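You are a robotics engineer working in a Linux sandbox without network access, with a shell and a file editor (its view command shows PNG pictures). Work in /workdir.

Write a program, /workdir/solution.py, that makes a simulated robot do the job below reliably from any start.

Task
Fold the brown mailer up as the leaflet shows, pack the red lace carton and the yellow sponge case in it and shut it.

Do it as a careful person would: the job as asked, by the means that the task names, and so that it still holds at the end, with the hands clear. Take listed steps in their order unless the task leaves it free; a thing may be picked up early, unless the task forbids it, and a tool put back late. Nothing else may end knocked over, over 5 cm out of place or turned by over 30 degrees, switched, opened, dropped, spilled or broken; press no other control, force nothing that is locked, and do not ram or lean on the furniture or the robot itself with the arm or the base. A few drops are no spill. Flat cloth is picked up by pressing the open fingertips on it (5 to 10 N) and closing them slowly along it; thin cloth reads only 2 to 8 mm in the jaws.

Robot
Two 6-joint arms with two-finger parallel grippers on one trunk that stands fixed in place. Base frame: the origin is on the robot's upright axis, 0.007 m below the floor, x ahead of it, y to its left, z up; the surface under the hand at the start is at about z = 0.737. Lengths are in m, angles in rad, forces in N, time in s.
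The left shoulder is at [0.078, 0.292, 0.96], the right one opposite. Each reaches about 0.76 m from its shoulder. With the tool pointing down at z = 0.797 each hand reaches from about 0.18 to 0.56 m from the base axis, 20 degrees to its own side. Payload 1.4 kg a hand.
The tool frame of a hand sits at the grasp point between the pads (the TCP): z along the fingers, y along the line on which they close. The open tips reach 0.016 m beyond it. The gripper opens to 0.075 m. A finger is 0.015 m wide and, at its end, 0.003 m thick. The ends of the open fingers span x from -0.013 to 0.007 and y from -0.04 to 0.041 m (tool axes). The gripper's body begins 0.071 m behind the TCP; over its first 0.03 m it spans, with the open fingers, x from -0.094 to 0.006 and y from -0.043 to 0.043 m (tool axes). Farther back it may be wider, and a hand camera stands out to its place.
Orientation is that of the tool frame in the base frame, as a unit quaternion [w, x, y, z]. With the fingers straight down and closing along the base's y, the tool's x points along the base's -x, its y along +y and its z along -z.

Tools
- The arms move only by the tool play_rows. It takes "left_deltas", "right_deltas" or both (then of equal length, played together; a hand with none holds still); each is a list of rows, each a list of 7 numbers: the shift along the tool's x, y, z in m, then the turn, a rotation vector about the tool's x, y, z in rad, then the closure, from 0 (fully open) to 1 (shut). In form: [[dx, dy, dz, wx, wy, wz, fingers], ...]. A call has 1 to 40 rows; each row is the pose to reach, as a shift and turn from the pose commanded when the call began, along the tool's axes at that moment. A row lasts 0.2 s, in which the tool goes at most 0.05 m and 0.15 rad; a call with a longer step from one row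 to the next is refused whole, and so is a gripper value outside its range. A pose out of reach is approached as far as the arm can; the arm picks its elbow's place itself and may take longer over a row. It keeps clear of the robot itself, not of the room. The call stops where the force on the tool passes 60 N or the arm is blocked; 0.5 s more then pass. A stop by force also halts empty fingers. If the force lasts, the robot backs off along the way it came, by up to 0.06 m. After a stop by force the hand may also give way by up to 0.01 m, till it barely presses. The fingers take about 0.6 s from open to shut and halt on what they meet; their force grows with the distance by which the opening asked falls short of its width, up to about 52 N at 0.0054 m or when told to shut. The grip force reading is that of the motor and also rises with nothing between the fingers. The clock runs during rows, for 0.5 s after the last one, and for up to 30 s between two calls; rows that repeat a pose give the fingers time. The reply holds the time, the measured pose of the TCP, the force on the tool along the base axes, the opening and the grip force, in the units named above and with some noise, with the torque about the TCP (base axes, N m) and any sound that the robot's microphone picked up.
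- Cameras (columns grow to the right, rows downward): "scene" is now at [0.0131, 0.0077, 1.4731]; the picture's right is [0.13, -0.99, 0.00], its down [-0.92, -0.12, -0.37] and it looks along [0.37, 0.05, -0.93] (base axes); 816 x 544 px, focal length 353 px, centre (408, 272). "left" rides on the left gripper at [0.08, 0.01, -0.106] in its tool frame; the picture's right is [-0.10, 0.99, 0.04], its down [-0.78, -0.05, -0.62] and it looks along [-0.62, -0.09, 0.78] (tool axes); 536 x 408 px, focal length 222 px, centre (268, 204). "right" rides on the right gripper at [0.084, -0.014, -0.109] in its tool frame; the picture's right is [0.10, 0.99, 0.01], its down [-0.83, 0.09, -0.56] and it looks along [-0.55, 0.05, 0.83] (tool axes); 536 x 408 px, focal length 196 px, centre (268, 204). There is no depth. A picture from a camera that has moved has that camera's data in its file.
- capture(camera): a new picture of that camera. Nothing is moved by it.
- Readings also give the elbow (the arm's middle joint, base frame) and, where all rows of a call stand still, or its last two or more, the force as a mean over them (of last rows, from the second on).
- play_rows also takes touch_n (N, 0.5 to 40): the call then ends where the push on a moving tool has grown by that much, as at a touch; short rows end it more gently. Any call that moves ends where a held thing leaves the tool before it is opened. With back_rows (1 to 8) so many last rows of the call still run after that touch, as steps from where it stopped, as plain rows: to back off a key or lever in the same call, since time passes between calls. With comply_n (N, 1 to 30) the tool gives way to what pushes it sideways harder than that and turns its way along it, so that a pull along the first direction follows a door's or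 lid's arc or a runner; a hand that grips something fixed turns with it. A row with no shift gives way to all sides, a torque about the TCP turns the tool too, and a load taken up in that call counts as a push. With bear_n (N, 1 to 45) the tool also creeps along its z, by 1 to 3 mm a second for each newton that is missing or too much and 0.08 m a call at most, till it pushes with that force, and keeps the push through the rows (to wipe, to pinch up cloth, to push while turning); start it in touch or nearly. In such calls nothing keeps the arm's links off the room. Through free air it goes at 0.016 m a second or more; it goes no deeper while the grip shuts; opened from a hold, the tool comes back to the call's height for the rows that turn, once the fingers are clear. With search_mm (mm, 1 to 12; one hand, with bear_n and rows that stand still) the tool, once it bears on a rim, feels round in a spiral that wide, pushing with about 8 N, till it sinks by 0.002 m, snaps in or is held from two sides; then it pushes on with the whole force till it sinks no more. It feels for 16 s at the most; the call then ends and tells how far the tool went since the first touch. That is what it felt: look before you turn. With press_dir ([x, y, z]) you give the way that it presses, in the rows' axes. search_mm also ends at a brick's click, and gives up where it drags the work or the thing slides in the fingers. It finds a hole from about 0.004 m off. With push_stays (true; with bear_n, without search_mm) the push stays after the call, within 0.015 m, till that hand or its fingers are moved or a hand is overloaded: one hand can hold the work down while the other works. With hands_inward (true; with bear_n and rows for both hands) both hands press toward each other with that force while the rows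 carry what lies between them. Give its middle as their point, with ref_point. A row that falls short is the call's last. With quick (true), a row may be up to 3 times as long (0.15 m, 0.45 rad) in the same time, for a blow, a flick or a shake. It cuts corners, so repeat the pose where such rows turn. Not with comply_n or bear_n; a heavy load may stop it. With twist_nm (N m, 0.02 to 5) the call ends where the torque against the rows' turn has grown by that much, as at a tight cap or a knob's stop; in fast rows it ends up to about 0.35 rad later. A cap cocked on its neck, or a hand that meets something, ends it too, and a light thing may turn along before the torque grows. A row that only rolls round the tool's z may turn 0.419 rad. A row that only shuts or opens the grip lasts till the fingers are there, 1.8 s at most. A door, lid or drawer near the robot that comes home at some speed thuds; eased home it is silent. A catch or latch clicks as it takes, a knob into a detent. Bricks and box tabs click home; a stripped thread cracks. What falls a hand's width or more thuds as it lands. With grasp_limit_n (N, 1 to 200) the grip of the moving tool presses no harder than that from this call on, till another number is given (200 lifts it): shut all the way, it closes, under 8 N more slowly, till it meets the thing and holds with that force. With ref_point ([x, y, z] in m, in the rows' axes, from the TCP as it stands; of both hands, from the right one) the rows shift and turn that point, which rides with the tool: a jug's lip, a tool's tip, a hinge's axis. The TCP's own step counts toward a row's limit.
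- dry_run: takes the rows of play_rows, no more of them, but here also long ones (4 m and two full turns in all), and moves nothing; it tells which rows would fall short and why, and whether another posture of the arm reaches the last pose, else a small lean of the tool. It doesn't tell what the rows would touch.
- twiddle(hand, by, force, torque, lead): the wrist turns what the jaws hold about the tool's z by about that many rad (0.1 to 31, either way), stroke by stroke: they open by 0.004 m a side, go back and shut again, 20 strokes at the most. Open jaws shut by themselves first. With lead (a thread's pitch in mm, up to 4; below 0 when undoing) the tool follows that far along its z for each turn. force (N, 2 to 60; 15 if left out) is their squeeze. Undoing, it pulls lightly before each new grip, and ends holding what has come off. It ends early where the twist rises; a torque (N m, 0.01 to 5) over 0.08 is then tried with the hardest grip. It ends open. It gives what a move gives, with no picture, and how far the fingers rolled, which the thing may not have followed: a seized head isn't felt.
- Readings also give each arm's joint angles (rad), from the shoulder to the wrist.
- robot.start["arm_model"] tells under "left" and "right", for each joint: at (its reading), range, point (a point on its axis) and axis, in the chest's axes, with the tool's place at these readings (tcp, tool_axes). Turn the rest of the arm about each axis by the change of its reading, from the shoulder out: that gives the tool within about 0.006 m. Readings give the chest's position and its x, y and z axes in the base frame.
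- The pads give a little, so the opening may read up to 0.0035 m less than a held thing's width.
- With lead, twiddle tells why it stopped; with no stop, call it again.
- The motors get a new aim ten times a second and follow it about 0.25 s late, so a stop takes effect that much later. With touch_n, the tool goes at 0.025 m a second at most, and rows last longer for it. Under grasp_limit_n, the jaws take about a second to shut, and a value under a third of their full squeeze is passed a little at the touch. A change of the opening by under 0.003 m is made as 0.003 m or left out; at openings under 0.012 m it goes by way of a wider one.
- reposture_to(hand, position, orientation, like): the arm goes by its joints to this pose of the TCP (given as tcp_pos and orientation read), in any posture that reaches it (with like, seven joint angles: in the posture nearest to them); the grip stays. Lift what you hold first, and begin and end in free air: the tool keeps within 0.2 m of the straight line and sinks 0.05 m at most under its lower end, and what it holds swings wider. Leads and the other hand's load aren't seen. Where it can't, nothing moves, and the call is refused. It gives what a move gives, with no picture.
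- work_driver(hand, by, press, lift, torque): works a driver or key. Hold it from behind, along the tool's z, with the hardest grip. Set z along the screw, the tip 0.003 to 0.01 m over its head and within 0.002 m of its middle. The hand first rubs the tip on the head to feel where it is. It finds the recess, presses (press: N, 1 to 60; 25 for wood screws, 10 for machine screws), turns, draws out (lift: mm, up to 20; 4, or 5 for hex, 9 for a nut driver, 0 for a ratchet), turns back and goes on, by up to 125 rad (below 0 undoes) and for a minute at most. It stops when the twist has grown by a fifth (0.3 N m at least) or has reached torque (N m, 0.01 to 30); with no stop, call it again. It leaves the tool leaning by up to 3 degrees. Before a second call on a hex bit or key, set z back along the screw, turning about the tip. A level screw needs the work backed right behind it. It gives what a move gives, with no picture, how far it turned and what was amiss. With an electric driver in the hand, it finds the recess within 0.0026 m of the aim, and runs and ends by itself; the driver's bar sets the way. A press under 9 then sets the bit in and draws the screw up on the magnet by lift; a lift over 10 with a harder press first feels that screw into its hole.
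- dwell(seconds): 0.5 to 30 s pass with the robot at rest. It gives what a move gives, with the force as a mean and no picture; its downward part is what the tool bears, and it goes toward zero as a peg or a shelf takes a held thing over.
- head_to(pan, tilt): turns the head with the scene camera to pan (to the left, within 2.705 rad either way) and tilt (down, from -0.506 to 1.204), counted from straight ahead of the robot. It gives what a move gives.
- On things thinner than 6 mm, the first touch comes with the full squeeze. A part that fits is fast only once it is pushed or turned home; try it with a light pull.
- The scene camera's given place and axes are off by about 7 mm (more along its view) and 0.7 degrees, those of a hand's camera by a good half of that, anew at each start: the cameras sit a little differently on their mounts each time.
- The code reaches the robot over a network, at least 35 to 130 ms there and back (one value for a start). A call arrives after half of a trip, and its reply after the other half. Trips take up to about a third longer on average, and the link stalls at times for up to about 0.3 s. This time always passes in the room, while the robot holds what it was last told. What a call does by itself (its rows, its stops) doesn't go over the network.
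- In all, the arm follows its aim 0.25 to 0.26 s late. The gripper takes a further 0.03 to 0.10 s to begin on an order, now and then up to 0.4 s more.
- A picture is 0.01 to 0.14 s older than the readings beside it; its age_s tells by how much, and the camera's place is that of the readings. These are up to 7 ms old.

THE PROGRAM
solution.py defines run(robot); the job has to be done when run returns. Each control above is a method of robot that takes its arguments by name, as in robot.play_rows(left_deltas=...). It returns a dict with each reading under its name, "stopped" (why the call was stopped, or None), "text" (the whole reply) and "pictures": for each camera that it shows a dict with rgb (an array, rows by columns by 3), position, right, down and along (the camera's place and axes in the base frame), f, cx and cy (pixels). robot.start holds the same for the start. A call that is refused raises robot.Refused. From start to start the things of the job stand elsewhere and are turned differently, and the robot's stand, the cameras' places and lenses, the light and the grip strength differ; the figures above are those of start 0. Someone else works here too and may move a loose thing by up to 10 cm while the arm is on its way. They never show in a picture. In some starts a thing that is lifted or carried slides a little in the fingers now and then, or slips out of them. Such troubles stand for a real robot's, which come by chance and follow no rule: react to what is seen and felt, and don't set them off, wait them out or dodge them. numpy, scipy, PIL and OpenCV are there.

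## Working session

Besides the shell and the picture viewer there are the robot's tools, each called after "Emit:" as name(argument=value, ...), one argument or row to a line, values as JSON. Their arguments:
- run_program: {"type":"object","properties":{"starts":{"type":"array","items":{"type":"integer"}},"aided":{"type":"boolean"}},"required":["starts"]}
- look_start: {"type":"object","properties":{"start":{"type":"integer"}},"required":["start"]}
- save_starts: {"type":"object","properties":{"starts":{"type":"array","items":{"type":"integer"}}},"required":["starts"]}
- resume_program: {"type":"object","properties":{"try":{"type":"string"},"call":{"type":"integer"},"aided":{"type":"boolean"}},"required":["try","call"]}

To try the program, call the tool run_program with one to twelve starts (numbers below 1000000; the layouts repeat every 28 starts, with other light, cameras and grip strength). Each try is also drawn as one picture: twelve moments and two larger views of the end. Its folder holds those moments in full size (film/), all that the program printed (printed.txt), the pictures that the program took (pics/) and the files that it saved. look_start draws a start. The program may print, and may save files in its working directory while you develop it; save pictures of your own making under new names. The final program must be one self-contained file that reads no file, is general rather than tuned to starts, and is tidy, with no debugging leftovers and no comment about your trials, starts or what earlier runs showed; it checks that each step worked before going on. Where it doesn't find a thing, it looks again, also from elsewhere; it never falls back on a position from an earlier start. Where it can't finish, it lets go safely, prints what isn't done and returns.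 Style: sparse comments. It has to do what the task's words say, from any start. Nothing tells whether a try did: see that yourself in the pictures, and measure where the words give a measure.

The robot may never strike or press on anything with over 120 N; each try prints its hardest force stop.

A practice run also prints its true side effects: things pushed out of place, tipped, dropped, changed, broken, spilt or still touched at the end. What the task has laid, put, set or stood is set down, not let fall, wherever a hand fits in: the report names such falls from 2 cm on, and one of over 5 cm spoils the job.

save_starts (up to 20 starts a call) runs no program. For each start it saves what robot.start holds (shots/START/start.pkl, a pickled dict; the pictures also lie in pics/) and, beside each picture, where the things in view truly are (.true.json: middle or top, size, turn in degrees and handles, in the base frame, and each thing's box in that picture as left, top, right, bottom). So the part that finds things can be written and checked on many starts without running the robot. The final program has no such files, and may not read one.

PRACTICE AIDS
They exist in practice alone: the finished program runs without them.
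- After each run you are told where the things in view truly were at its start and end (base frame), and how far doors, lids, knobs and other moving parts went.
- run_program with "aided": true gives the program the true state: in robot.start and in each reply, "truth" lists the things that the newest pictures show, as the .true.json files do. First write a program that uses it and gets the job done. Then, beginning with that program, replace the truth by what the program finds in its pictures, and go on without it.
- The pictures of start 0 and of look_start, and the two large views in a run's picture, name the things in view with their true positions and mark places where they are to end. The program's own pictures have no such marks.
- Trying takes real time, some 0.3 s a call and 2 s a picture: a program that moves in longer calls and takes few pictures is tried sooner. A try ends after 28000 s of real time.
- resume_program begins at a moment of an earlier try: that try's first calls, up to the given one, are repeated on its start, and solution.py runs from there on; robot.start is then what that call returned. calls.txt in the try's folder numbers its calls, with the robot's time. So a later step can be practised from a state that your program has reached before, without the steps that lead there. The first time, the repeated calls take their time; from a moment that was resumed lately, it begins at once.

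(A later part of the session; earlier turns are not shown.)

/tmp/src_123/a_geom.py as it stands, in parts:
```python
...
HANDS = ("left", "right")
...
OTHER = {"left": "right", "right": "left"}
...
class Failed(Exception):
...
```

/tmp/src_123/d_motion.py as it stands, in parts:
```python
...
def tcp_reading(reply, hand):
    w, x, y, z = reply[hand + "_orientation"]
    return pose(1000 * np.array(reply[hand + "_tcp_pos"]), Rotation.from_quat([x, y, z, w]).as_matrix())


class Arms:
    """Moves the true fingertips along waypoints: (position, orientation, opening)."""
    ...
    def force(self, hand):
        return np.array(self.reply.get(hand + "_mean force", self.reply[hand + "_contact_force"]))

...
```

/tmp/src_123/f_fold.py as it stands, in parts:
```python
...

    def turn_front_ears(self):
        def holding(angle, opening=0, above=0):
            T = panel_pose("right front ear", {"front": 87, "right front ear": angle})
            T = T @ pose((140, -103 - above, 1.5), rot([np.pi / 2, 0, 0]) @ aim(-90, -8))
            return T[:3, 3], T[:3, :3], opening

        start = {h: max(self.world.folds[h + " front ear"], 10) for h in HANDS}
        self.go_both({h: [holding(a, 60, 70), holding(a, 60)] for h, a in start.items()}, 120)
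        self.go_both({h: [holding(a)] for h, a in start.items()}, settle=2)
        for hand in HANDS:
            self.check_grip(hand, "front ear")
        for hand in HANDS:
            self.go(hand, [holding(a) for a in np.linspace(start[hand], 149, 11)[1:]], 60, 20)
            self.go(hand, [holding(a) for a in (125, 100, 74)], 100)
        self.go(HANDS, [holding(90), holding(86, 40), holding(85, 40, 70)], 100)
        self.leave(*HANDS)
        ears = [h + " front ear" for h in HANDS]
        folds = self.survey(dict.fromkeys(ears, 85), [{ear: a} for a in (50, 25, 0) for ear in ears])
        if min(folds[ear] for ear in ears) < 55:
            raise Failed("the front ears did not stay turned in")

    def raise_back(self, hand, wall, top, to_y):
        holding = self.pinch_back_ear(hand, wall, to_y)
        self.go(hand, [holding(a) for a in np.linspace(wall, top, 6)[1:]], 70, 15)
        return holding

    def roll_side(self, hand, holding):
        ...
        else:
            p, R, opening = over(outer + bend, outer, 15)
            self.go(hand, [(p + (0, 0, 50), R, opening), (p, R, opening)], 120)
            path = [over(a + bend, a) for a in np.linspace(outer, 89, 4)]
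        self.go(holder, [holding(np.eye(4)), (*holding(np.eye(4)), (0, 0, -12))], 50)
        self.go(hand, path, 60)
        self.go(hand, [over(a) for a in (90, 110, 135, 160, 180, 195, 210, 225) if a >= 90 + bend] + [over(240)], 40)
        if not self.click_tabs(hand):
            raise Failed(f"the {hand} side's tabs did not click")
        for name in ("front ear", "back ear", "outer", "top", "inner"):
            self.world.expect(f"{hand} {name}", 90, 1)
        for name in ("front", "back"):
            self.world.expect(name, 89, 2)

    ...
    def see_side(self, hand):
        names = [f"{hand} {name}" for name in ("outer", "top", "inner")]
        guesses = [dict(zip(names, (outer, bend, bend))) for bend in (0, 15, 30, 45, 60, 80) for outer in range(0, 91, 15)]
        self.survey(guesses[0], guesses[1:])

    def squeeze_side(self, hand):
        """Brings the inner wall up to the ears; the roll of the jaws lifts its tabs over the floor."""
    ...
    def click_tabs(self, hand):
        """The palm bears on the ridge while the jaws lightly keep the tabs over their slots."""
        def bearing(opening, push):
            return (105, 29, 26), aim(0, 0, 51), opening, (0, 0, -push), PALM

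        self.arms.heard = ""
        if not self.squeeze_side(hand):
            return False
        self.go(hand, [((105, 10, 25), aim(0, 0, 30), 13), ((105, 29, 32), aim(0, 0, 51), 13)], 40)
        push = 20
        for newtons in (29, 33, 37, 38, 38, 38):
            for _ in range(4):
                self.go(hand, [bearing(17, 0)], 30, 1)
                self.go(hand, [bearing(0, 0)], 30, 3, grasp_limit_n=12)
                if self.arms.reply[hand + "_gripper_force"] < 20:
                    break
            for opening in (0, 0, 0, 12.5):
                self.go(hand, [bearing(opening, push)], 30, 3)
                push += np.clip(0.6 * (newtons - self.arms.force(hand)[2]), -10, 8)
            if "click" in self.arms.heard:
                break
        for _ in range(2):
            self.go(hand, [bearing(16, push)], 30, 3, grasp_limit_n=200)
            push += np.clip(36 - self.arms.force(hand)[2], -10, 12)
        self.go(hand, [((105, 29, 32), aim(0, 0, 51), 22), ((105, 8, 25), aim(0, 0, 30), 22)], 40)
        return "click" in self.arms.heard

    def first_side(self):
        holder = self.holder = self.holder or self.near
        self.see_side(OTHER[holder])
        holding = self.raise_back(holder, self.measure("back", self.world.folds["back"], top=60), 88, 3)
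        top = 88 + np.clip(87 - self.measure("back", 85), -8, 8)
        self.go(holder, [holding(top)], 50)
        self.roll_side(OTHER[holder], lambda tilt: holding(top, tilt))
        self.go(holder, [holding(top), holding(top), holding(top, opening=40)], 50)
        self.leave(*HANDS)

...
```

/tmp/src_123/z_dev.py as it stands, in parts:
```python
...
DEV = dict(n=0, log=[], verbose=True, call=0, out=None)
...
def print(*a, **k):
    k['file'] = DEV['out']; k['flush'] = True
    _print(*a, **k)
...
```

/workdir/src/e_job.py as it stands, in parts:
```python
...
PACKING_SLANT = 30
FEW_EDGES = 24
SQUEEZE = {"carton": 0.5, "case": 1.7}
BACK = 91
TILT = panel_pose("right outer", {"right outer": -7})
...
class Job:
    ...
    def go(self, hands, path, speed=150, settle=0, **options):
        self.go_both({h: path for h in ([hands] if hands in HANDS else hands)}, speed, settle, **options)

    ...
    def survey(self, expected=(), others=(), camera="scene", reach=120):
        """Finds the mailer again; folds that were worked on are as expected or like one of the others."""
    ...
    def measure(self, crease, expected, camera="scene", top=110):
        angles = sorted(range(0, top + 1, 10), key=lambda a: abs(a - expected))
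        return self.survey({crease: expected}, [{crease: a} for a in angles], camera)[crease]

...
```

```bash
cd /workdir && cat > solution.py <<'E'
def run(robot):
    r = robot.start
    print("\n".join(l for l in r["text"].split("\n") if not l.startswith(("chest", "head")) and "elbow" not in l)[:1500])
    print({t["name"][13:]: t["now"] for t in r.get("truth", []) if "now" in t and abs(t["now"]) > 1})
E
dev/l2 136_start292 7 14 260; echo; dev/l2 136_start298 8 40 230
```

```text
== 7 turn the front ears in after call 125
#126 L [-140,-67,39] e[0,-5,1] w60 | R [139,-69,39] e[-1,-6,1] w60 B0.401,-0.007 -88.0 1 front=75 back=37 Lfe=-27 Rfe=-30
#127 L [-140,-62,38] w2 | R [139,-62,40] w2 B0.391,-0.009 -88.0 0 front=87 Lfe=9 Rfe=10
#128 L [-74,-50,40] w2 Lfe=148
#129 L [-115,-36,40] w2 B0.39,-0.008 -88.0 0 Lfe=75
#130 l [-115,-37,40] w2 | R [75,-50,42] w2 B0.389,-0.007 -87.0 0 Rfe=148
#131 R [115,-37,41] w2 B0.388,-0.009 -88.0 0 Lfe=74 Rfe=75
#132 L [-109,-37,108] w40 | R [109,-38,108] w40 B0.39,-0.01 -88.0 0 Lfe=85 Rfe=85
#133 L [-215,-1,110] w0 | R [213,-19,110] w0 
  seen 31 scene 278 of 412 [384.5 -11.3 729.2 -87.7] front=68 back=39 lid=-2 tuck=-1 Lbe=96 Lwing=-2 Louter=-2 Ltop=2 Rwing=-3 Router=-1 Rtop=1
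== 8 lock one side wall after call 134
  seen 32 scene 276 of 412 [384.4 -11.4 729.2 -87.6] front=68 back=39 lid=-1 tuck=-1 Lbe=96 Lwing=-2 Rfe=82 Rwing=-3 Router=-1 Rtop=1

== 8 lock one side wall after call 110
  seen 29 scene 369 of 440 [361.  -13.1 736.1 -86.8] front=71 back=37 lid=-1 tuck=-2 Lwing=-2 Rwing=-2
  seen 30 scene 367 of 441 [360.9 -13.  736.1 -86.8] front=71 back=37 tuck=-2 Lwing=-3 Rfe=82 Rwing=-3
#113 R [105,74,52] w40 
#114 R [104,74,52] w2 B0.355,-0.007 -86.0 0 Rbe=90
#115 R [104,34,39] w2 B0.36,-0.008 -87.0 0 back=86 Rbe=90
  seen 31 scene 322 of 413 [365.  -12.5 736.  -87.1] front=70 tuck=-2 Lfe=82 Lwing=-2 Rfe=81 Rwing=-2
#117 R [104,33,38] w2 B0.362,-0.007 -86.0 0 
#118 L [-94,-1,29] w6 B0.362,-0.007 -87.0 0 Lfe=100 Lbe=99
#119 L [-94,-17,92] w75 Lfe=85 Lbe=87
#120 R [110,33,38] w2 B0.365,-0.009 -88.0 6 Rbe=88 Router=6
#121 L [-229,7,16] w0 B0.366,-0.011 -88.0 5 
#122 R [105,33,37] e[-6,17,17] w2 B0.367,-0.008 -88.0 0 back=87 Louter=9 Ltop=5 Linner=4 Rbe=90 Router=1
#123 L [-148,7,108] F[-2,0,-6] w0 B0.365,-0.011 -87.0 0 Lfe=87 Louter=64 Ltop=8 Linner=7 Rbe=91
#124 L [-89,14,30] e[5,6,6] F[-3,-4,6] w34 | r [109,33,36] e[-2,17,17] F[2,0,8] w2 B0.367,-0.013 -88.0 0 Lfe=90 Lbe=90 Louter=90 Ltop=99 Linner=44
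#125 L [-100,16,26] e[4,6,3] w12 Ltop=70 Linner=106
#126 L [-103,14,26] e[2,4,3] w8 | r [107,33,37] e[-4,18,17] F[1,0,7] w2 B0.366,-0.011 -88.0 0 Linner=111
#127 L [-105,24,29] e[0,-5,-3] w13 B0.371,-0.006 -90.0 0 Linner=105 Rbe=87
#128 L [-105,28,27] w17 | r [105,33,37] e[-6,18,17] F[0,-1,8] w2 B0.372,-0.004 -91.0 0 front=87 Louter=89 Ltop=75 Linner=96 Rbe=86
#129 L [-106,29,27] w13 B0.373,-0.005 -92.0 0 Louter=90 Ltop=69 Linner=108
#130 L [-108,28,24] e[8,16,16] F[-2,-3,12] w10 Ltop=80 Linner=100 heard: click, click
#131 L [-109,28,22] e[11,22,21] F[-2,-5,19] w10 
#132 L [-109,28,20] e[13,26,23] F[-1,-2,17] w10 
#133 L [-110,25,16] e[16,28,25] F[0,1,17] w13 B0.373,-0.005 -91.0 0 Ltop=92 Linner=88
#134 L [-111,24,12] e[18,32,27] F[1,0,25] w16 B0.373,-0.004 -92.0 0 front=88 Louter=90
#135 L [-113,23,10] e[22,40,35] F[-3,-4,38] w17 B0.372,-0.004 -92.0 0 Ltop=92
#136 L [-105,9,25] w22 | r [103,33,36] e[-8,17,17] F[0,0,7] w2 B0.369,-0.003 -90.0 0 Linner=87
#137 R [105,33,38] w40 
#138 L [-214,1,110] w0 | R [214,-22,110] w0 
== 9 lock the other side wall after call 138
  MOVED? [12  4  0 -3]
  seen 32 scene 354 of 381 [374.4  -7.6 736.  -90.4] tuck=-2 Lwing=-1 Rfe=81 Rwing=-2
  seen 33 scene 329 of 352 [374.2  -8.1 736.  -90.2] tuck=-2 Lwing=-2 Rfe=81 Rwing=-2
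#140 L [-105,7,26] w9 Linner=88
#141 R [94,-2,29] w6 Rfe=100 Rbe=99
#142 R [93,-16,92] w74 Rfe=84 Rbe=86
```

Emit:
resume_program(
  try="135_start292",
  call=138,
  aided=true,
)

```text
start 292: the program ran to its end; ended at 330 s after 0 calls; force stops 1, the hardest at 60 N; side effects: none; picture: runs/137_start292/film.png
truly, at the start (base frame, m): brown mailer middle [0.397, 0.002, 0.733], turned -72.0 degrees; red lace carton middle [0.347, 0.332, 0.74], turned -83.0 degrees; brown mailer inside top [0.401, 0.003, 0.734], turned -72.0 degrees; yellow sponge case middle [0.35, -0.339, 0.74], turned -41.0 degrees; brown mailer left inner wall middle [0.331, 0.2, 0.733], turned to 0.0 degrees (shut 90.0, open 0.0); brown mailer left wall top middle [0.342, 0.168, 0.733], turned to 0.0 degrees (shut 90.0, open 0.0); brown mailer left outer wall middle [0.353, 0.135, 0.733], turned to 0.0 degrees (shut 90.0, open 0.0); brown mailer left back ear middle [0.446, 0.16, 0.733], turned to 0.0 degrees (shut 90.0, open 0.0); brown mailer right front ear middle [0.348, -0.157, 0.733], turned to -0.0 degrees (shut 90.0, open 0.0); brown mailer left front ear middle [0.263, 0.099, 0.733], turned to -0.0 degrees (shut 90.0, open 0.0); brown mailer front wall middle [0.304, -0.029, 0.733], turned to 0.0 degrees (shut 90.0, open 0.0); brown mailer right outer wall middle [0.441, -0.131, 0.733], turned to 0.0 degrees (shut 90.0, open 0.0); brown mailer right wall top middle [0.452, -0.164, 0.733], turned to 0.0 degrees (shut 90.0, open 0.0); brown mailer left lid wing middle [0.545, 0.178, 0.733], turned to 0.0 degrees (shut 90.0, open 0.0); brown mailer right inner wall middle [0.463, -0.197, 0.733], turned to 0.0 degrees (shut 90.0, open 0.0); brown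 mailer back wall middle [0.49, 0.033, 0.733], turned to -0.0 degrees (shut 90.0, open 0.0)
truly, at the end (base frame, m): brown mailer middle [0.394, 0.007, 0.733], turned -86.0 degrees; red lace carton middle [0.347, 0.332, 0.74], turned -83.0 degrees; brown mailer inside top [0.398, 0.008, 0.734], turned -86.0 degrees; yellow sponge case middle [0.35, -0.339, 0.74], turned -41.0 degrees; brown mailer left front ear middle [0.351, 0.11, 0.762], turned to 87.8 degrees (shut 90.0, open 0.0); brown mailer right front ear middle [0.367, -0.103, 0.762], turned to 84.1 degrees (shut 90.0, open 0.0); brown mailer right outer wall middle [0.405, -0.132, 0.733], turned to 0.5 degrees (shut 90.0, open 0.0); brown mailer left outer wall middle [0.383, 0.147, 0.733], turned to 0.2 degrees (shut 90.0, open 0.0); brown mailer right wall top middle [0.408, -0.167, 0.733], turned to -0.1 degrees (shut 90.0, open 0.0); brown mailer right back ear middle [0.476, -0.093, 0.775], turned to 86.5 degrees (shut 90.0, open 0.0); brown mailer left wall top middle [0.381, 0.182, 0.733], turned to -0.0 degrees (shut 90.0, open 0.0); brown mailer front wall middle [0.329, 0.002, 0.764], turned to 91.9 degrees (shut 90.0, open 0.0); brown mailer left back ear middle [0.459, 0.119, 0.775], turned to 87.4 degrees (shut 90.0, open 0.0); brown mailer right inner wall middle [0.411, -0.201, 0.733], turned to -0.1 degrees (shut 90.0, open 0.0); brown mailer left inner wall middle [0.378, 0.216, 0.733], turned to -0.0 degrees (shut 90.0, open 0.0); brown mailer back wall middle [0.486, 0.014, 0.751], turned to 35.9 degrees (shut 90.0, open 0.0)
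truly, parts that move: brown mailer left inner wall turns from 90 (shut) to 0 (open) degrees: 0 at the start, 0 to 0 on the way, -0 at the end; brown mailer left wall top turns from 90 (shut) to 0 (open) degrees: 0 at the start, 0 to 0 on the way, -0 at the end; brown mailer left outer wall turns from 90 (shut) to 0 (open) degrees: 0 at the start, 0 to 1.1 on the way, 0.2 at the end; brown mailer left back ear turns from 90 (shut) to 0 (open) degrees: 0 at the start, 0 to 151.4 on the way, 87.4 at the end; brown mailer right front ear turns from 90 (shut) to 0 (open) degrees: -0 at the start, -53.8 to 146.5 on the way, 84.1 at the end; brown mailer left front ear turns from 90 (shut) to 0 (open) degrees: -0 at the start, -53.8 to 152.9 on the way, 87.8 at the end; brown mailer front wall turns from 90 (shut) to 0 (open) degrees: 0 at the start, 0 to 153.5 on the way, 91.9 at the end; brown mailer right outer wall turns from 90 (shut) to 0 (open) degrees: 0 at the start, -0.2 to 5.9 on the way, 0.5 at the end
time_s: 329.9
left_tcp_pos: [0.3487, 0.0919, 0.7881]
left_orientation: [-0.043, -0.033, 0.998, -0.013]
left_contact_force: [2.8, -1.1, -1.1]
left_moment: [0.0, 0.0, 0.03]
left_width: 0.0399
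left_gripper_force: 0.1
left_joint angles: [0.525, 0.714, 0.0, 1.667, 0.82, 1.503, 0.588]
right_tcp_pos: [0.3776, -0.1062, 0.7889]
right_orientation: [-0.006, 0.049, 0.999, 0.012]
right_contact_force: [4.3, 2.8, -1.5]
right_moment: [-0.02, 0.01, 0.0]
right_width: 0.0403
right_gripper_force: 0.0
right_joint angles: [0.473, 0.71, 0.0, 1.648, 0.782, 1.545, 0.571]
left joints allow a turn about the tool's z of: [2.793, -1.396]
right joints allow a turn about the tool's z of: [1.396, -2.793]
stops so far: 1, the hardest at 60 N
stopped in row 5 (right hand): the force on the tool passed its limit at 60 N (the readings are from after the stop); the commanded pose is now the measured one
{'left front ear': 87.8, 'right front ear': 84.1, 'right back ear': 86.5, 'front wall': 91.9, 'left back ear': 87.4, 'back wall': 35.9}
```

Emit:
resume_program(
  try="135_start298",
  call=141,
  aided=true,
)

```text
start 298: the program ran to its end; ended at 326 s after 0 calls; force stops 1, the hardest at 60 N; side effects: mailer right back ear is still touched; mailer front is still touched; picture: runs/138_start298/film.png
truly, at the start (base frame, m): brown mailer middle [0.41, -0.029, 0.739], turned -85.0 degrees; red lace carton middle [0.387, 0.351, 0.747], turned -153.0 degrees; brown mailer inside top [0.414, -0.029, 0.741], turned -85.0 degrees; yellow sponge case middle [0.389, -0.376, 0.747], turned 29.0 degrees; brown mailer left front ear middle [0.302, 0.097, 0.739], turned to -0.0 degrees (shut 90.0, open 0.0); brown mailer left outer wall middle [0.398, 0.11, 0.739], turned to 0.0 degrees (shut 90.0, open 0.0); brown mailer left wall top middle [0.395, 0.145, 0.739], turned to 0.0 degrees (shut 90.0, open 0.0); brown mailer right front ear middle [0.325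, -0.172, 0.739], turned to -0.0 degrees (shut 90.0, open 0.0); brown mailer left inner wall middle [0.393, 0.179, 0.739], turned to 0.0 degrees (shut 90.0, open 0.0); brown mailer front wall middle [0.312, -0.037, 0.739], turned to 0.0 degrees (shut 90.0, open 0.0); brown mailer right outer wall middle [0.421, -0.169, 0.739], turned to 0.0 degrees (shut 90.0, open 0.0); brown mailer right wall top middle [0.424, -0.204, 0.739], turned to 0.0 degrees (shut 90.0, open 0.0); brown mailer left back ear middle [0.495, 0.113, 0.739], turned to 0.0 degrees (shut 90.0, open 0.0); brown mailer right inner wall middle [0.427, -0.238, 0.739], turned to 0.0 degrees (shut 90.0, open 0.0); brown mailer back wall middle [0.508, -0.021, 0.739], turned to -0.0 degrees (shut 90.0, open 0.0); brown mailer right back ear middle [0.517, -0.156, 0.739], turned to 0.0 degrees (shut 90.0, open 0.0)
truly, at the end (base frame, m): brown mailer middle [0.384, -0.015, 0.74], turned -97.0 degrees; red lace carton middle [0.387, 0.351, 0.747], turned -153.0 degrees; brown mailer inside top [0.388, -0.016, 0.741], turned -97.0 degrees; yellow sponge case middle [0.389, -0.376, 0.747], turned 29.0 degrees; brown mailer left outer wall middle [0.397, 0.092, 0.771], turned to 89.6 degrees (shut 90.0, open 0.0); brown mailer left inner wall middle [0.396, 0.085, 0.772], turned to 94.7 degrees (shut 90.0, open 0.0); brown mailer left front ear middle [0.359, 0.094, 0.771], turned to 89.6 degrees (shut 90.0, open 0.0); brown mailer right back ear middle [0.409, -0.127, 0.772], turned to 84.8 degrees (shut 90.0, open 0.0); brown mailer left wall top middle [0.397, 0.089, 0.803], turned to 84.6 degrees (shut 90.0, open 0.0); brown mailer left back ear middle [0.435, 0.084, 0.772], turned to 89.6 degrees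 (shut 90.0, open 0.0); brown mailer right outer wall middle [0.367, -0.154, 0.741], turned to 0.5 degrees (shut 90.0, open 0.0); brown mailer right front ear middle [0.333, -0.117, 0.771], turned to 85.2 degrees (shut 90.0, open 0.0); brown mailer right wall top middle [0.363, -0.189, 0.741], turned to 0.0 degrees (shut 90.0, open 0.0); brown mailer right lid wing middle [0.442, -0.144, 0.87], turned to 0.0 degrees (shut 90.0, open 0.0); brown mailer right inner wall middle [0.359, -0.223, 0.741], turned to -0.0 degrees (shut 90.0, open 0.0); brown mailer front wall middle [0.317, -0.007, 0.771], turned to 87.7 degrees (shut 90.0, open 0.0)
truly, parts that move: brown mailer left front ear turns from 90 (shut) to 0 (open) degrees: -0 at the start, -27.9 to 147.7 on the way, 89.6 at the end; brown mailer left outer wall turns from 90 (shut) to 0 (open) degrees: 0 at the start, 0 to 90.4 on the way, 89.6 at the end; brown mailer left wall top turns from 90 (shut) to 0 (open) degrees: 0 at the start, 0 to 98.6 on the way, 84.6 at the end; brown mailer right front ear turns from 90 (shut) to 0 (open) degrees: -0 at the start, -27.9 to 149 on the way, 85.2 at the end; brown mailer left inner wall turns from 90 (shut) to 0 (open) degrees: 0 at the start, 0 to 111.1 on the way, 94.7 at the end; brown mailer front wall turns from 90 (shut) to 0 (open) degrees: 0 at the start, 0 to 146.6 on the way, 87.7 at the end; brown mailer right outer wall turns from 90 (shut) to 0 (open) degrees: 0 at the start, 0 to 5.3 on the way, 0.5 at the end; brown mailer right wall top turns from 90 (shut) to 0 (open) degrees: 0 at the start, 0 to 0 on the way, 0 at the end
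time_s: 326.2
left_tcp_pos: [0.3885, 0.0999, 0.7553]
left_orientation: [0.399, 0.039, 0.916, 0.033]
left_contact_force: [-2.2, 2.0, 3.9]
left_moment: [-0.04, -0.02, 0.03]
left_width: 0.0157
left_gripper_force: 0.1
left_joint angles: [0.724, 0.552, 0.0, 2.368, -0.44, 2.103, 0.452]
right_tcp_pos: [0.3907, -0.1244, 0.7839]
right_orientation: [0.463, 0.041, 0.885, 0.0]
right_contact_force: [0.2, 0.3, 2.0]
right_moment: [0.09, -0.08, -0.1]
right_width: 0.002
right_gripper_force: 56.0
right_joint angles: [0.684, 0.442, 0.0, 2.55, -0.668, 2.15, 0.518]
left joints allow a turn about the tool's z of: [2.618, -1.571]
stops so far: 1, the hardest at 60 N
stopped in row 2 (left hand): the force on the tool passed its limit at 60 N (the readings are from after the stop); the commanded pose is now the measured one
{'left outer wall': 89.6, 'left inner wall': 94.7, 'left front ear': 89.6, 'right back ear': 84.8, 'left wall top': 84.6, 'left back ear': 89.6, 'right front ear': 85.2, 'front wall': 87.7}
```

```bash
cd /workdir && ls runs/*/log.txt | wc -l; for f in runs/{06,07,08,09,1}*/log.txt; do awk -v f=${f:5:14} '/^==/{s=$0} /passed its limit|blocked/{print f, substr(s,1,30), substr($0,1,120), substr($0,index($0,"stopped in"),32)}' $f; done | cut -c1-230 | tail -30; echo; grep -h "^RETRY" runs/{09,1}*/log.txt | cut -c1-90 | sort | uniq -c | sort -rn | head -20
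```

```text
203
062_start5/log == 10 lock the other side wall #166 t363 | l [-105,7,24] e[6,12,8] F[-1,-1,2] w8 | R [103,23,16] e[-23,58,44] F[0,-3,8] w12 BOX[0.378,-0.065,0.727] -89 stopped in row 5 (right hand): t
062_start5/log == 10 lock the other side wall <run_path>.Failed: a move fell short: stopped in row 5 (right hand): the force on the tool passed its limit at 66 N (the stopped in row 5 (right hand): t
072_start10/lo == 9 lock the other side wall  #161 t350 | l [-108,11,25] e[3,16,10] F[0,-1,2] w9 | R [103,22,20] e[-28,48,40] F[2,-2,12] w9 BOX[0.381,-0.046,0.723] -9 stopped in row 5 (right hand): t
072_start10/lo == 9 lock the other side wall  RETRY a move fell short: stopped in row 5 (right hand): the force on the tool passed its limit at 62 N (the readings are stopped in row 5 (right hand): t
077_start17/lo == 10 pack the carton after ca #173 t375 | R [609,-175,169] e[-43,-12,9] F[-6,-1,3] w75  the right forearm leant on something, up to 66 N hardest press stopped in row 9 (right hand): t
077_start17/lo == 10 pack the carton after ca RETRY a move fell short: stopped in row 9 (right hand): the arm was blocked (forearm on something outside); the commande stopped in row 9 (right hand): t
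077_start17/lo == 10 pack the carton after ca #200 t414 | R [628,-163,161] e[-15,1,1] F[-1,0,0] w75  the right forearm leant on something, up to 86 N hardest press of stopped in row 9 (right hand): t
077_start17/lo == 10 pack the carton after ca RETRY a move fell short: stopped in row 9 (right hand): the arm was blocked (forearm on something outside); the commande stopped in row 9 (right hand): t
077_start17/lo == 10 pack the carton after ca #208 t427 | R [624,-164,165] e[-18,-1,5] F[0,0,1] w75  the right forearm leant on something, up to 63 N hardest press of stopped in row 9 (right hand): t
077_start17/lo == 10 pack the carton after ca RETRY a move fell short: stopped in row 9 (right hand): the arm was blocked (forearm on something outside); the commande stopped in row 9 (right hand): t
077_start17/lo == 10 pack the carton after ca #216 t440 | R [626,-167,165] e[-21,-2,5] F[-2,0,0] w74  the right forearm leant on something, up to 17 N hardest press o stopped in row 9 (right hand): t
077_start17/lo == 10 pack the carton after ca RETRY a move fell short: stopped in row 9 (right hand): the force on the tool passed its limit at 60 N (the readings are stopped in row 9 (right hand): t
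078_start26/lo == 10 pack the carton after ca #415 t738 | L [-267,-68,20] e[4,1,12] F[-1,-1,4] w75  stopped in row 4 (left hand): the force on the tool passed its lim stopped in row 4 (left hand): th
078_start26/lo == 10 pack the carton after ca RETRY a move fell short: stopped in row 4 (left hand): the force on the tool passed its limit at 79 N (the readings are  stopped in row 4 (left hand): th
078_start9/log == 8 lock one side wall after  #160 t370 | L [-102,28,23] e[39,63,64] F[-1,0,8] w2 | r [108,35,36] e[-2,22,19] F[1,0,1] w2 BOX[0.396,-0.045,0.741] -91. stopped in row 15 (left hand): t
078_start9/log == 8 lock one side wall after  RETRY a move fell short: stopped in row 15 (left hand): the force on the tool passed its limit at 65 N (the readings are stopped in row 15 (left hand): t
078_start9/log == 8 lock one side wall after  #189 t426 | L [-166,-3,19] e[-6,-11,11] F[-5,-7,16] w75 BOX[0.378,-0.033,0.741] -94.0 1 Lbe=87 stopped in row 8 (left ha stopped in row 8 (left hand): th
078_start9/log == 8 lock one side wall after  RETRY a move fell short: stopped in row 8 (left hand): the force on the tool passed its limit at 71 N (the readings are  stopped in row 8 (left hand): th
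078_start9/log == 8 lock one side wall after  #201 t448 | L [-159,6,20] e[1,-2,12] F[-6,-5,14] w74 BOX[0.382,-0.032,0.739] -95.0 0 Lbe=87 stopped in row 8 (left hand) stopped in row 8 (left hand): th
078_start9/log == 8 lock one side wall after  RETRY a move fell short: stopped in row 8 (left hand): the force on the tool passed its limit at 73 N (the readings are  stopped in row 8 (left hand): th
083_start19/lo  #173 t394 | R [108,2,88] e[-1,2,16] F[-1,1,0] w50 BOX[0.39,0.005,0.727] -87.0 0  the right forearm leant on something, u stopped in row 17 (right hand): 
083_start19/lo  <run_path>.Failed: a move fell short: stopped in row 17 (right hand): the arm was blocked (forearm on something outside) stopped in row 17 (right hand): 

     12 RETRY shut_lid the tuck came out again
      5 RETRY shut_lid the tuck is not inside the front wall
      3 RETRY shut_lid the finger slid off the tuck
      1 RETRY pack a move fell short: stopped in row 8 (left hand): the force on the tool changed 
      1 RETRY pack a move fell short: stopped in row 6 (left hand): the force on the tool changed 
      1 RETRY fold_front the front wall does not stand
      1 RETRY crease_tuck the tuck springs back too far
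```

```bash
cd /workdir && sed -n 500,580p /tmp/solution_124.py; sed -n 1130,1330p /tmp/solution_124.py
```

```text
        return [apply(T, PANELS[name][3]) for name, T in zip(NAMES, poses)]

    def search(self, view, reach, turn, folds=()):
        """The change of place with which the mailer best covers the card in view, and how well."""
        wide, near = self.plan(view, 440 + reach), self.plan(view, 440)
        card, table = (wide.lay(mask) for mask in self.surfaces(view))
        best = (-np.inf, None)
        for angle in range(-turn, turn + 1, 3):
            cover = near.cover(self.polygons([0, 0, 0, angle], folds))
            rim = cv2.dilate(cover, np.ones((15, 15))) - cover
            scores = cv2.matchTemplate(card - table, cover, cv2.TM_CCORR) - cv2.matchTemplate(card, rim, cv2.TM_CCORR)
            _, score, _, corner = cv2.minMaxLoc(scores / cover.sum())
            if score > best[0]:
                best = score, np.array([*(wide.cell * np.array(corner) - reach), 0, angle])
        return best

    def likeliest(self, view, guesses):
        """Which set of folds best covers the card in view; earlier ones win where it is close."""
        C, (card, table) = self.camera(view)[0], self.surfaces(view)
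        scores = []
        for folds in guesses:
            cover = filled(card.shape, [view.project(C, corners) for corners in self.polygons(0, folds)]) > 0
            scores.append(int(card[cover].sum()) - int(table[cover].sum()) - 3 * len(scores) - 15 * bool(scores))
        return guesses[np.argmax(scores)]

    def learn_hues(self, view, change):
        plan = self.plan(view, 600)
        cover = plan.cover(self.polygons(change))
        card, table = (plan.lay(mask) > 0.9 for mask in self.surfaces(view))
        card, table = card & (cover > 0), table & (cv2.dilate(cover, np.ones((15, 15))) > cover)
        warmth, blueness = plan.lay(view.warmth), plan.lay(view.blueness)
        self.hues[view.camera] = np.median(warmth[card]), np.median(warmth[table]), np.median(blueness[card])

    def free_place(self, view, wanted):
        """The place nearest to the wanted one to which the mailer can slide on free table."""
        place, poses = self.x[self.PLACE], panel_poses(self.folds)
        bare, cover, plan, top = self.see_table(view)
        free = np.uint8((bare >= top) | (cover > 0)
                        | (cv2.erode(top, np.ones((9, 9))) == 0) & (plan.points[..., 0] < place[0]))
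        room, support = (plan.cell * cv2.distanceTransform(m, cv2.DIST_L2, 3).clip(0, 99) for m in (free, top))
        room = np.where(plan.points[..., 0] > place[0] + 200, np.minimum(room, support), room)
        edge = (np.einsum("nij,nj->ni", poses[EDGE_PANEL, :3, :3], EDGE_POINT) + poses[EDGE_PANEL, :3, 3])[::3]
        edge[:, 2] = 0
        feet = np.array([(-90, -66, 0), (90, -66, 0)])

        def cost(goal):
            swept = np.vstack([apply(planar(*place + share * (goal - place)), edge) for share in (0.25, 0.5, 0.75, 1)])
            clearance = sample(room, plan.cells(swept)).min()
            ledge = sample(support, plan.cells(apply(planar(*goal), feet))).min()
            return (np.sum(((goal - wanted) / [20, 45, np.inf, 6]) ** 2)
                    + (max(25 - clearance, 0) / 3) ** 2 + (max(32 - ledge, 0) / 4) ** 2)

        return min((np.array([x, y, place[2], wanted[3] + turn]) for x in wanted[0] + np.arange(-64, 41, 8)
                    for y in wanted[1] + np.arange(-105, 106, 15) for turn in (-10, -5, 0, 5, 10)), key=cost)

    def find_item(self, view, item, frame, reach):
        """The item's frame, if it lies flat on the given frame's plane within reach of its origin."""
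        card, table, blueness = self.hues[view.camera]
        share = (view.warmth - table) / (card - table)
        mask = colour = view.blueness < blueness - 0.45 if item == "case" else (share > 1.8) & (view.red > 30)
        if item == "carton":
            bright = (view.red > 1.45 * np.median(np.append(view.red[share < 0.2], 60))) & (share > 0.3)
            mask = colour | (bright | (view.red > 240)) & (view.blueness > blueness + 0.1)
        plan = Plan(view, self.camera(view)[0], frame @ pose((0, 0, 12)), reach + 70, 2)
        blobs, colour = np.uint8((plan.lay(mask) > 0.5) & (plan.points[..., 0] > 150)), plan.lay(colour)
        blobs = cv2.morphologyEx(blobs, cv2.MORPH_CLOSE, np.ones((5, 5)))
        blobs = cv2.morphologyEx(blobs, cv2.MORPH_OPEN, np.ones((5, 5)))
        best = (1, None)
        for blob in cv2.findContours(blobs, cv2.RETR_EXTERNAL, cv2.CHAIN_APPROX_SIMPLE)[0]:
            centre, size, turn = cv2.minAreaRect(blob)
            coloured = colour[filled(colour.shape, [blob[:, 0]]) > 0].mean()
            misfit = np.linalg.norm((np.sort(size) * plan.cell - ITEMS[item][:2] - 3) / [35, 28])
            misfit += (coloured < 0.03) + 0.5 * (item == "carton" and coloured > 0.55)
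            if misfit < best[0] and cv2.contourArea(blob) > 0.65 * np.prod(size):
                self.item_width = min(size) * plan.cell
                best = misfit, frame @ planar(*(plan.cell * np.array(centre) - plan.half), 0,
                                              turn + 90 * (size[0] > size[1]))
        return best[1]


# ---------------------------------------------------------------- moving

    def carry(self, hand, stations, speed=150, settle=0, **options):
        path = [(T[:3, 3] + (0, 0, up), T[:3, :3], opening) for T, up, opening in stations]
        self.arms.move(np.eye(4), {hand: path}, speed, settle, **options)

    def pick(self, hand, item, place, misses):
        """Lifts the item and gives the fingers' slant. They close no more than needed, since a carton is soft."""
        self.carry(hand, [(pose(place[:3, 3], self.arms.target(hand)[:3, :3]), 160, MAX_OPENING)], 200)
        for _ in range(3):
            self.carry(hand, [(best_grasp(hand, place, self.world.box)[1], 80, MAX_OPENING)], 200, 2)
            seen = self.world.find_item(self.view(hand), item, place, 130)
            if seen is None and not misses:
                return None
            was, place = place, place if seen is None else seen
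            if np.linalg.norm(between(was, place)[:3]) < 25:
                break
        slant, grasp = best_grasp(hand, place, self.world.box)
        width = ITEMS[item][0 if self.world.item_width > 36 else 2]
        self.carry(hand, [(grasp, 40, MAX_OPENING), (grasp, 22, MAX_OPENING)], 100)
        self.carry(hand, [(grasp, 0, MAX_OPENING)], 15, touch_n=12 + 8 * self.failures)
        for opening in width - SQUEEZE[item] - np.arange(0, 3, 0.4):
            self.carry(hand, [(grasp, 0, width + 10)], settle=1)
            self.carry(hand, [(grasp, 0, opening)], settle=1)
            if self.arms.reply[hand + "_gripper_force"] > 1.8:
                self.carry(hand, [(grasp, 15, opening)], 100)
                return slant
        self.carry(hand, [(grasp, 0, MAX_OPENING), (grasp, 40, MAX_OPENING)], 100)
        return None

    def set_down(self, hand, item, path, R):
        """Carries the item along the path, as long as it stays in the fingers, and lets go."""
        width = self.arms.opening[hand]
        for p in path:
            self.arms.slipped = False
            self.go(hand, [(p, R, width)], 120 if p[2] > 15 else 40)
            if self.arms.slipped and p[2] > 18:
                if self.world.find_item(self.view(hand), item, pose(self.arms.tip(hand)[:3, 3] - (0, 0, 8)), 20) is None:
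                    break
        self.go(hand, [(p, R, width + 14)], settle=2)
        self.go(hand, [((p[0], p[1] - 15, 100), R, width + 14)], 100)

    def pack(self, item):
        place, misses = np.eye(4), 0
        for _ in range(7):
            was, place = place, self.find_item(item)
            misses = min(misses + 1, 3) if np.linalg.norm(between(was, place)[:3]) < 20 else 0
            self.survey()
            if self.is_packed(item, place):
                return
            hand = "right" if (inv(self.world.box) @ place)[0, 3] > 0 else "left"
            slant = self.pick(hand, item, place, misses)
            x, y, _ = self.tip(hand)[:3, 3]
            if slant == PACKING_SLANT:
                back = 66 - ITEMS[item][1] / 2
                over = [(x, y, 85)] if x < 200 else [(190, -10, 25), (160, -10, 85)]
                down = [(40, 0, 85), (40, 5, 55), (40, 5, 18), (40, back, 15), (40, back, 9)]
                self.set_down(hand, item, over + down, aim(0, 0, slant))
            elif slant is not None:
                self.set_down(hand, item, [(250, 0, 25), (250, 0, 7)], aim(0, 0, slant))
            self.leave(*HANDS)
        raise Failed(f"the {item} could not be put in")

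    def pinch(self, hand, p, R, opening=36, approach=60):
        p = np.array(p, float)
        self.go(hand, [(p - approach * R[:, 2], R, opening), (p, R, opening)], 120)
        self.go(hand, [(p, R, 0)], settle=2)
        self.check_grip(hand, "card")

    def release(self, hand, opening=36, retreat=60):
        T = self.tip(hand)
        p, R = T[:3, 3], T[:3, :3]
        self.go(hand, [(p, R, self.arms.opening[hand]), (p, R, opening), (p, R, opening), (p - retreat * R[:, 2], R, opening)], 100)

    def crease_wing(self, hand, top):
        def finger(angle, radius=45, push=4, gap=1.5):
            R = rot([0, 0, -np.radians(min(angle, 90))]) @ aim(90, -40)
            R = lean(np.interp(angle, (30, 90, 145), (0, 15, 20))) @ R
            normal = np.array([sind(angle), cosd(angle), 0])
            point = (97, 68, 150) + radius * np.array([cosd(angle), -sind(angle), 0]) + gap * normal
            return touching(point, normal, R), R, 0, -push * normal

        self.go(hand, [finger(0, 110, 0, 22), finger(0, 45, 0, 22)])
        self.go(hand, [finger(a) for a in np.linspace(10, 90, 6)], 50)
        self.go(hand, [finger(a) for a in np.linspace(100, top, 5)], 50, 25)
        self.go(hand, [finger(a, push=0) for a in (120, 95, 70)] + [finger(60, 90, 0, 30)], 80)

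    def fold_wing(self, hand):
        wing = hand + " wing"
        self.survey()
        for top in (156, 166, 174):
            self.go(HANDS, [HIGH])
            self.pinch(OTHER[hand], (64, 69, 180), aim(90, -52), approach=75)
            self.crease_wing(hand, top)
            self.release(OTHER[hand], retreat=75)
            self.go(HANDS, [((200, -30, 170), aim(90, -45), 0)])
            if self.measure(wing, 88) > 83:
                return
        raise Failed(f"the {wing} springs back too far")

    def handier(self, p, R, *_):
        """The hand that reaches a waypoint with more to spare."""
        return max(HANDS, key=lambda h: joint_margin(joints_for(h, self.world.box @ sided(h, pose(p, R)) @ inv(TIP))))

    def see_tuck(self, *angles):
        self.world.expect("back", BACK, 0.3)
        guesses = [{"tuck": tuck, "lid": self.world.folds["lid"] + off} for tuck in angles for off in (0, -5, 5)]
        folds = self.survey(guesses[0], guesses[1:])
        return folds["lid"], folds["tuck"]

    def bend_tuck(self):
        def holding(lid, tuck):
            T = panel_pose("tuck", {"back": BACK, "lid": lid, "tuck": tuck})
            T = T @ pose((60, 288, 1.5), rot([-np.pi / 2, 0, 0]) @ aim(90, -42))
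            return T[:3, 3], T[:3, :3], 0

        hand, (lid, tuck) = self.handier(*holding(-29, 105)), self.see_tuck(0, 15, 30, 52)
        if tuck > 30:
            return
        self.go(hand, [((170, 0, 230), aim(90, -45), 36), ((130, 50, 230), aim(90, -45), 36)])
        self.pinch(OTHER[hand], *FRONT_RIM)
        self.pinch(hand, *holding(lid, tuck)[:2], approach=50)
        self.go(hand, [holding(-0.28 * a, a) for a in np.linspace(tuck + 15, 105, 7)], 60, 5)
        self.check_grip(hand, "tuck")
        self.go(hand, [holding(-10, 75), holding(10, 55)], 60)
        self.release(hand, retreat=50)
        self.release(OTHER[hand], retreat=90)
        self.go_both({hand: [((170, -20, 240), aim(90, -45), 36), SIDE_VIEW], OTHER[hand]: [SIDE_VIEW]})
        if self.see_tuck(52, 30, 15, 0)[1] < 20:
            raise Failed("the tuck took no set")

    def see_lid(self, hand, lid, tuck):
        """The angles of the lowered lid and its tuck, as a hand's camera sees them from the side."""
        self.go(hand, [SIDE_VIEW])
        self.world.loosen(10, 2)
        others = [{"lid": a, "tuck": t} for a in range(90, 9, -10) for t in (95, 78, 62, 45)]
        folds = self.survey({"lid": lid, "tuck": tuck}, others, hand)
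        return folds["lid"], folds["tuck"]

    def steady(self, hand):
        """Holds the box down by a side wall."""
        rim = (105, -15, 65), aim(0, -40, 10), 0
        self.go(hand, [shifted(rim, (50, 0, 55)), shifted(rim, (0, 0, 20))])
        self.go(hand, [rim, (*rim, (0, 0, -17))], 40)
        return [shifted(rim, (10, 0, 45)), SIDE_VIEW]

    def raise_lid(self, lid, tuck):
        """Lifts a lid that is half shut by the edge of its tuck."""
        def under(angle, gap=0):
            R = rot([np.radians(np.interp(angle, (0, 45), (25, 42))), 0, 0]) @ aim(90, -35)
            edge = apply(panel_pose("tuck", {"back": BACK, "lid": angle, "tuck": tuck}), (-25, 316, 0))
            return edge + 18 * R[:, 2] + (5 + gap) * R[:, 1], R, 0

        hand = self.handier(*under(lid))
        away = self.steady(OTHER[hand])
        self.go(hand, [shifted(under(lid, 14), (0, -12, 60)), shifted(under(lid, 14), (0, -12, 15)), under(lid, 12)])
        self.go(hand, [under(a) for a in np.linspace(lid, -25, 9)], 60, 15)
        self.go(hand, [under(20, 10), shifted(under(25, 10), (190, 0, 20))], 100)
        self.go_both({hand: [SIDE_VIEW], OTHER[hand]: away})

    def tuck_in(self, lid, tuck):
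        """Squeezes the tuck toward the lid, takes it down behind the front wall and lets it spring against that."""
        def closing(angle, push=0):
            R = rot([np.radians(np.interp(angle, (78, 87), (6, -6))), 0, 0]) @ aim(90, -32)
            point = apply(panel_pose("lid", {"back": BACK, "lid": angle}), (-60, 212, 0))
            return (point + MAX_OPENING / 2 * R[:, 1] - 4 * R[:, 0], R, MAX_OPENING,
                    (0, 0, -push), (0, -SIDE[hand] * MAX_OPENING / 2, 0))

        above = shifted(astride(lid, tuck, MAX_OPENING, ahead=8), (0, 0, 45))
        hand = self.handier(*astride(10, 117))
        away = self.steady(OTHER[hand])
        self.go(hand, [shifted(above, (230, -30, 0)), shifted(above, (90, 0, 0))])
        self.world.expect("tuck", tuck, 1)
        lid = self.survey({"lid": lid}, camera=hand)["lid"]
        start, low = astride(lid, tuck, 16), max(lid, 10)
        self.go(hand, [shifted(start, (0, 0, 35)), shifted(start, (0, 0, 8))], 80)
        forward = [(lid, tuck, 16), (max(lid, 14), tuck + 8, 14), (max(lid + 8, 24), max(tuck + 14, 72), 12)]
        back = [(max(lid + 3, 19), 88, 8), (low, 100, 5), (low, 110), (low, 117)]
        self.go(hand, [astride(*stage) for stage in forward], 20)
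        self.tuck = max(tuck, 62)
        self.go(hand, [(*astride(*stage), (0, 2.5, -2)) for stage in back], 15)
        if np.linalg.norm(self.tip(hand)[1:3, 3] - astride(*back[-1])[0][1:]) > 16:
            raise Failed("the finger slid off the tuck")
        self.go(hand, [(*astride(a, 118, radius=39), (0, 2, -3)) for a in np.linspace(low + 10, 77, 7)], 50)
        if self.arms.force(hand)[2] > 20:
            raise Failed("the lid is caught on a wall")
        self.go(hand, [closing(78, 4), closing(81, 6), closing(86, 9), closing(90, 9)], 25)
        self.robot.dwell(seconds=20)
        self.go_both({hand: [shifted(closing(90), (0, 0, 40)), SIDE_VIEW], OTHER[hand]: away}, 80)

    def find_lid(self):
        self.go(HANDS, [SIDE_VIEW])
        self.world.expect("back", BACK, 0.3)
        self.world.expect("tuck", self.tuck, 1)
        lid = self.measure("lid", min(self.world.folds["lid"], 60), top=60)
        if lid > 22:
            lid, tuck = self.see_lid(self.near, lid, self.tuck)
            self.tuck = np.clip(tuck, 42, 72)
        return lid, self.tuck

    def looks_shut(self, hand):
        lids = [{"lid": a} for a in (90, 81, 75, 65)]
```

```bash
cd /workdir && cp -r src /tmp/src_124 && python3 - <<'E'
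p='/workdir/src/f_fold.py'; s=open(p).read()
def rep(a,b):
    global s
    assert s.count(a)==1,(s.count(a),a); s=s.replace(a,b)
rep('''    def turn_front_ears(self):
''','''    def front_ears_are_in(self):
        ears = [h + " front ear" for h in HANDS]
        others = [dict.fromkeys(out, a) for a in (50, 25, 0, -25) for out in (ears[:1], ears[1:], ears)]
        folds = self.survey(dict.fromkeys(ears, 85), others)
        return min(folds[ear] for ear in ears) > 55

    def turn_front_ears(self):
''')
rep('''        start = {h: max(self.world.folds[h + " front ear"], 10) for h in HANDS}
''','''        if self.failures and self.front_ears_are_in():
            return
        start = {h: max(self.world.folds[h + " front ear"], 10) for h in HANDS}
''')
rep('''        ears = [h + " front ear" for h in HANDS]
        folds = self.survey(dict.fromkeys(ears, 85), [{ear: a} for a in (50, 25, 0) for ear in ears])
        if min(folds[ear] for ear in ears) < 55:
''','''        if not self.front_ears_are_in():
''')
rep('''            raise Failed(f"the {hand} side's tabs did not click")
''','''            raise Failed(f"the {hand} side's tabs did not click")
        self.arms.heard = ""
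''')
rep('''        self.arms.heard = ""
        if not self.squeeze_side(hand):
''','''        def bear(opening, push, **options):
            try:
                self.go(hand, [bearing(opening, push)], 30, 3, **options)
            except Failed:
                return STOPPING_FORCE
            return self.arms.force(hand)[2]

        if not self.squeeze_side(hand):
''')
rep('''                self.go(hand, [bearing(opening, push)], 30, 3)
                push += np.clip(0.6 * (newtons - self.arms.force(hand)[2]), -10, 8)
''','''                push += np.clip(0.6 * (newtons - bear(opening, push)), -10, 8)
''')
rep('''            self.go(hand, [bearing(16, push)], 30, 3, grasp_limit_n=200)
            push += np.clip(36 - self.arms.force(hand)[2], -10, 12)
''','''            push += np.clip(36 - bear(16, push, grasp_limit_n=200), -10, 12)
''')
rep('''        self.see_side(OTHER[holder])
        holding = self.raise_back(holder, self.measure("back", self.world.folds["back"], top=60), 88, 3)
''','''        if self.failures:
            self.measure("back", self.world.folds["back"], top=90)
        self.see_side(OTHER[holder])
        wall = self.measure("back", self.world.folds["back"], top=60)
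        holding = self.raise_back(holder, wall, 88, np.interp(wall, (52, 88), (3, 45)))
''')
open(p,'w').write(s)
p='/workdir/src/e_job.py'; s=open(p).read()
rep('FEW_EDGES = 24\n','FEW_EDGES = 24\nSTOPPING_FORCE = 60\n'); open(p,'w').write(s)
E
cat dev/x.py > dev/x_inj.py; cat >> dev/x_inj.py <<'E'
import sys as _sys
_play = Arms.play
INJ = dict(n={}, plan=None)
def play(self, rows, options):
    k = DEV.get('step', 0); n = INJ['n'][k] = INJ['n'].get(k, 0) + 1
    if INJ['plan'] is None:
        c = [t['centre'] for t in self.robot.start['truth'] if t['name'] == 'brown mailer'][0][:2]
        INJ['plan'] = min(PLANS.items(), key=lambda kv: np.linalg.norm(np.subtract(kv[0], c)))[1]
    if INJ['plan'].get(k, (0, 0))[0] == n:
        share = INJ['plan'][k][1]
        _play(self, {h: t[:max(1, int(min(len(t), 40) * share))] for h, t in rows.items()}, options)
        self.command = {h: tcp_reading(self.reply, h) for h in HANDS}
        f = _sys._getframe(); names = []
        while f: names.append(f.f_code.co_name); f = f.f_back
        print('INJECT', k, n, [x for x in names[2:8] if x not in ('go', 'go_both', 'succeeds', 'attempt', 'body')])
        raise Failed('injected')
    return _play(self, rows, options)
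Arms.play = play
E
(cat dev/x_inj.py; cat <<'E'
PLANS = {(0.397, 0.002): {7: (7, .5), 8: (22, 1), 9: (21, 1)},
         (0.41, -0.029): {7: (2, 1), 8: (23, .5), 9: (8, .6)},
         (0.386, 0.013): {7: (4, .6), 8: (11, .5), 9: (7, .6)},
         (0.36, -0.061): {7: (5, .2), 8: (10, .7), 9: (13, 1)}}
E
) > dev/x_tmp.py; dev/build.sh x_tmp.py; awk '/^==/{if(s)print s, n; s=$0; n=0} /^#/{n++} END{print s,n}' runs/136_start298/log.txt
```

```text
== 0 find the mailer after call 0 1
== 1 calibrate the hands after call 2 6
== 2 fold one back ear after call 18 14
== 3 square the blank up after call 35 7
== 4 fold the other back ear after call 45 14
== 5 raise the back wall after call 62 19
== 6 raise the front wall after call 85 13
== 7 turn the front ears in after call 101 8
== 8 lock one side wall after call 110 25
== 9 lock the other side wall after call 138 25
== 10 pack the carton after call 164 29
== 11 pack the case after call 201 19
== 12 fold the left wing after call 225 9
== 13 fold the right wing after call 236 9
== 14 bend the tuck after call 247 10
== 15 shut the lid after call 259 16
```

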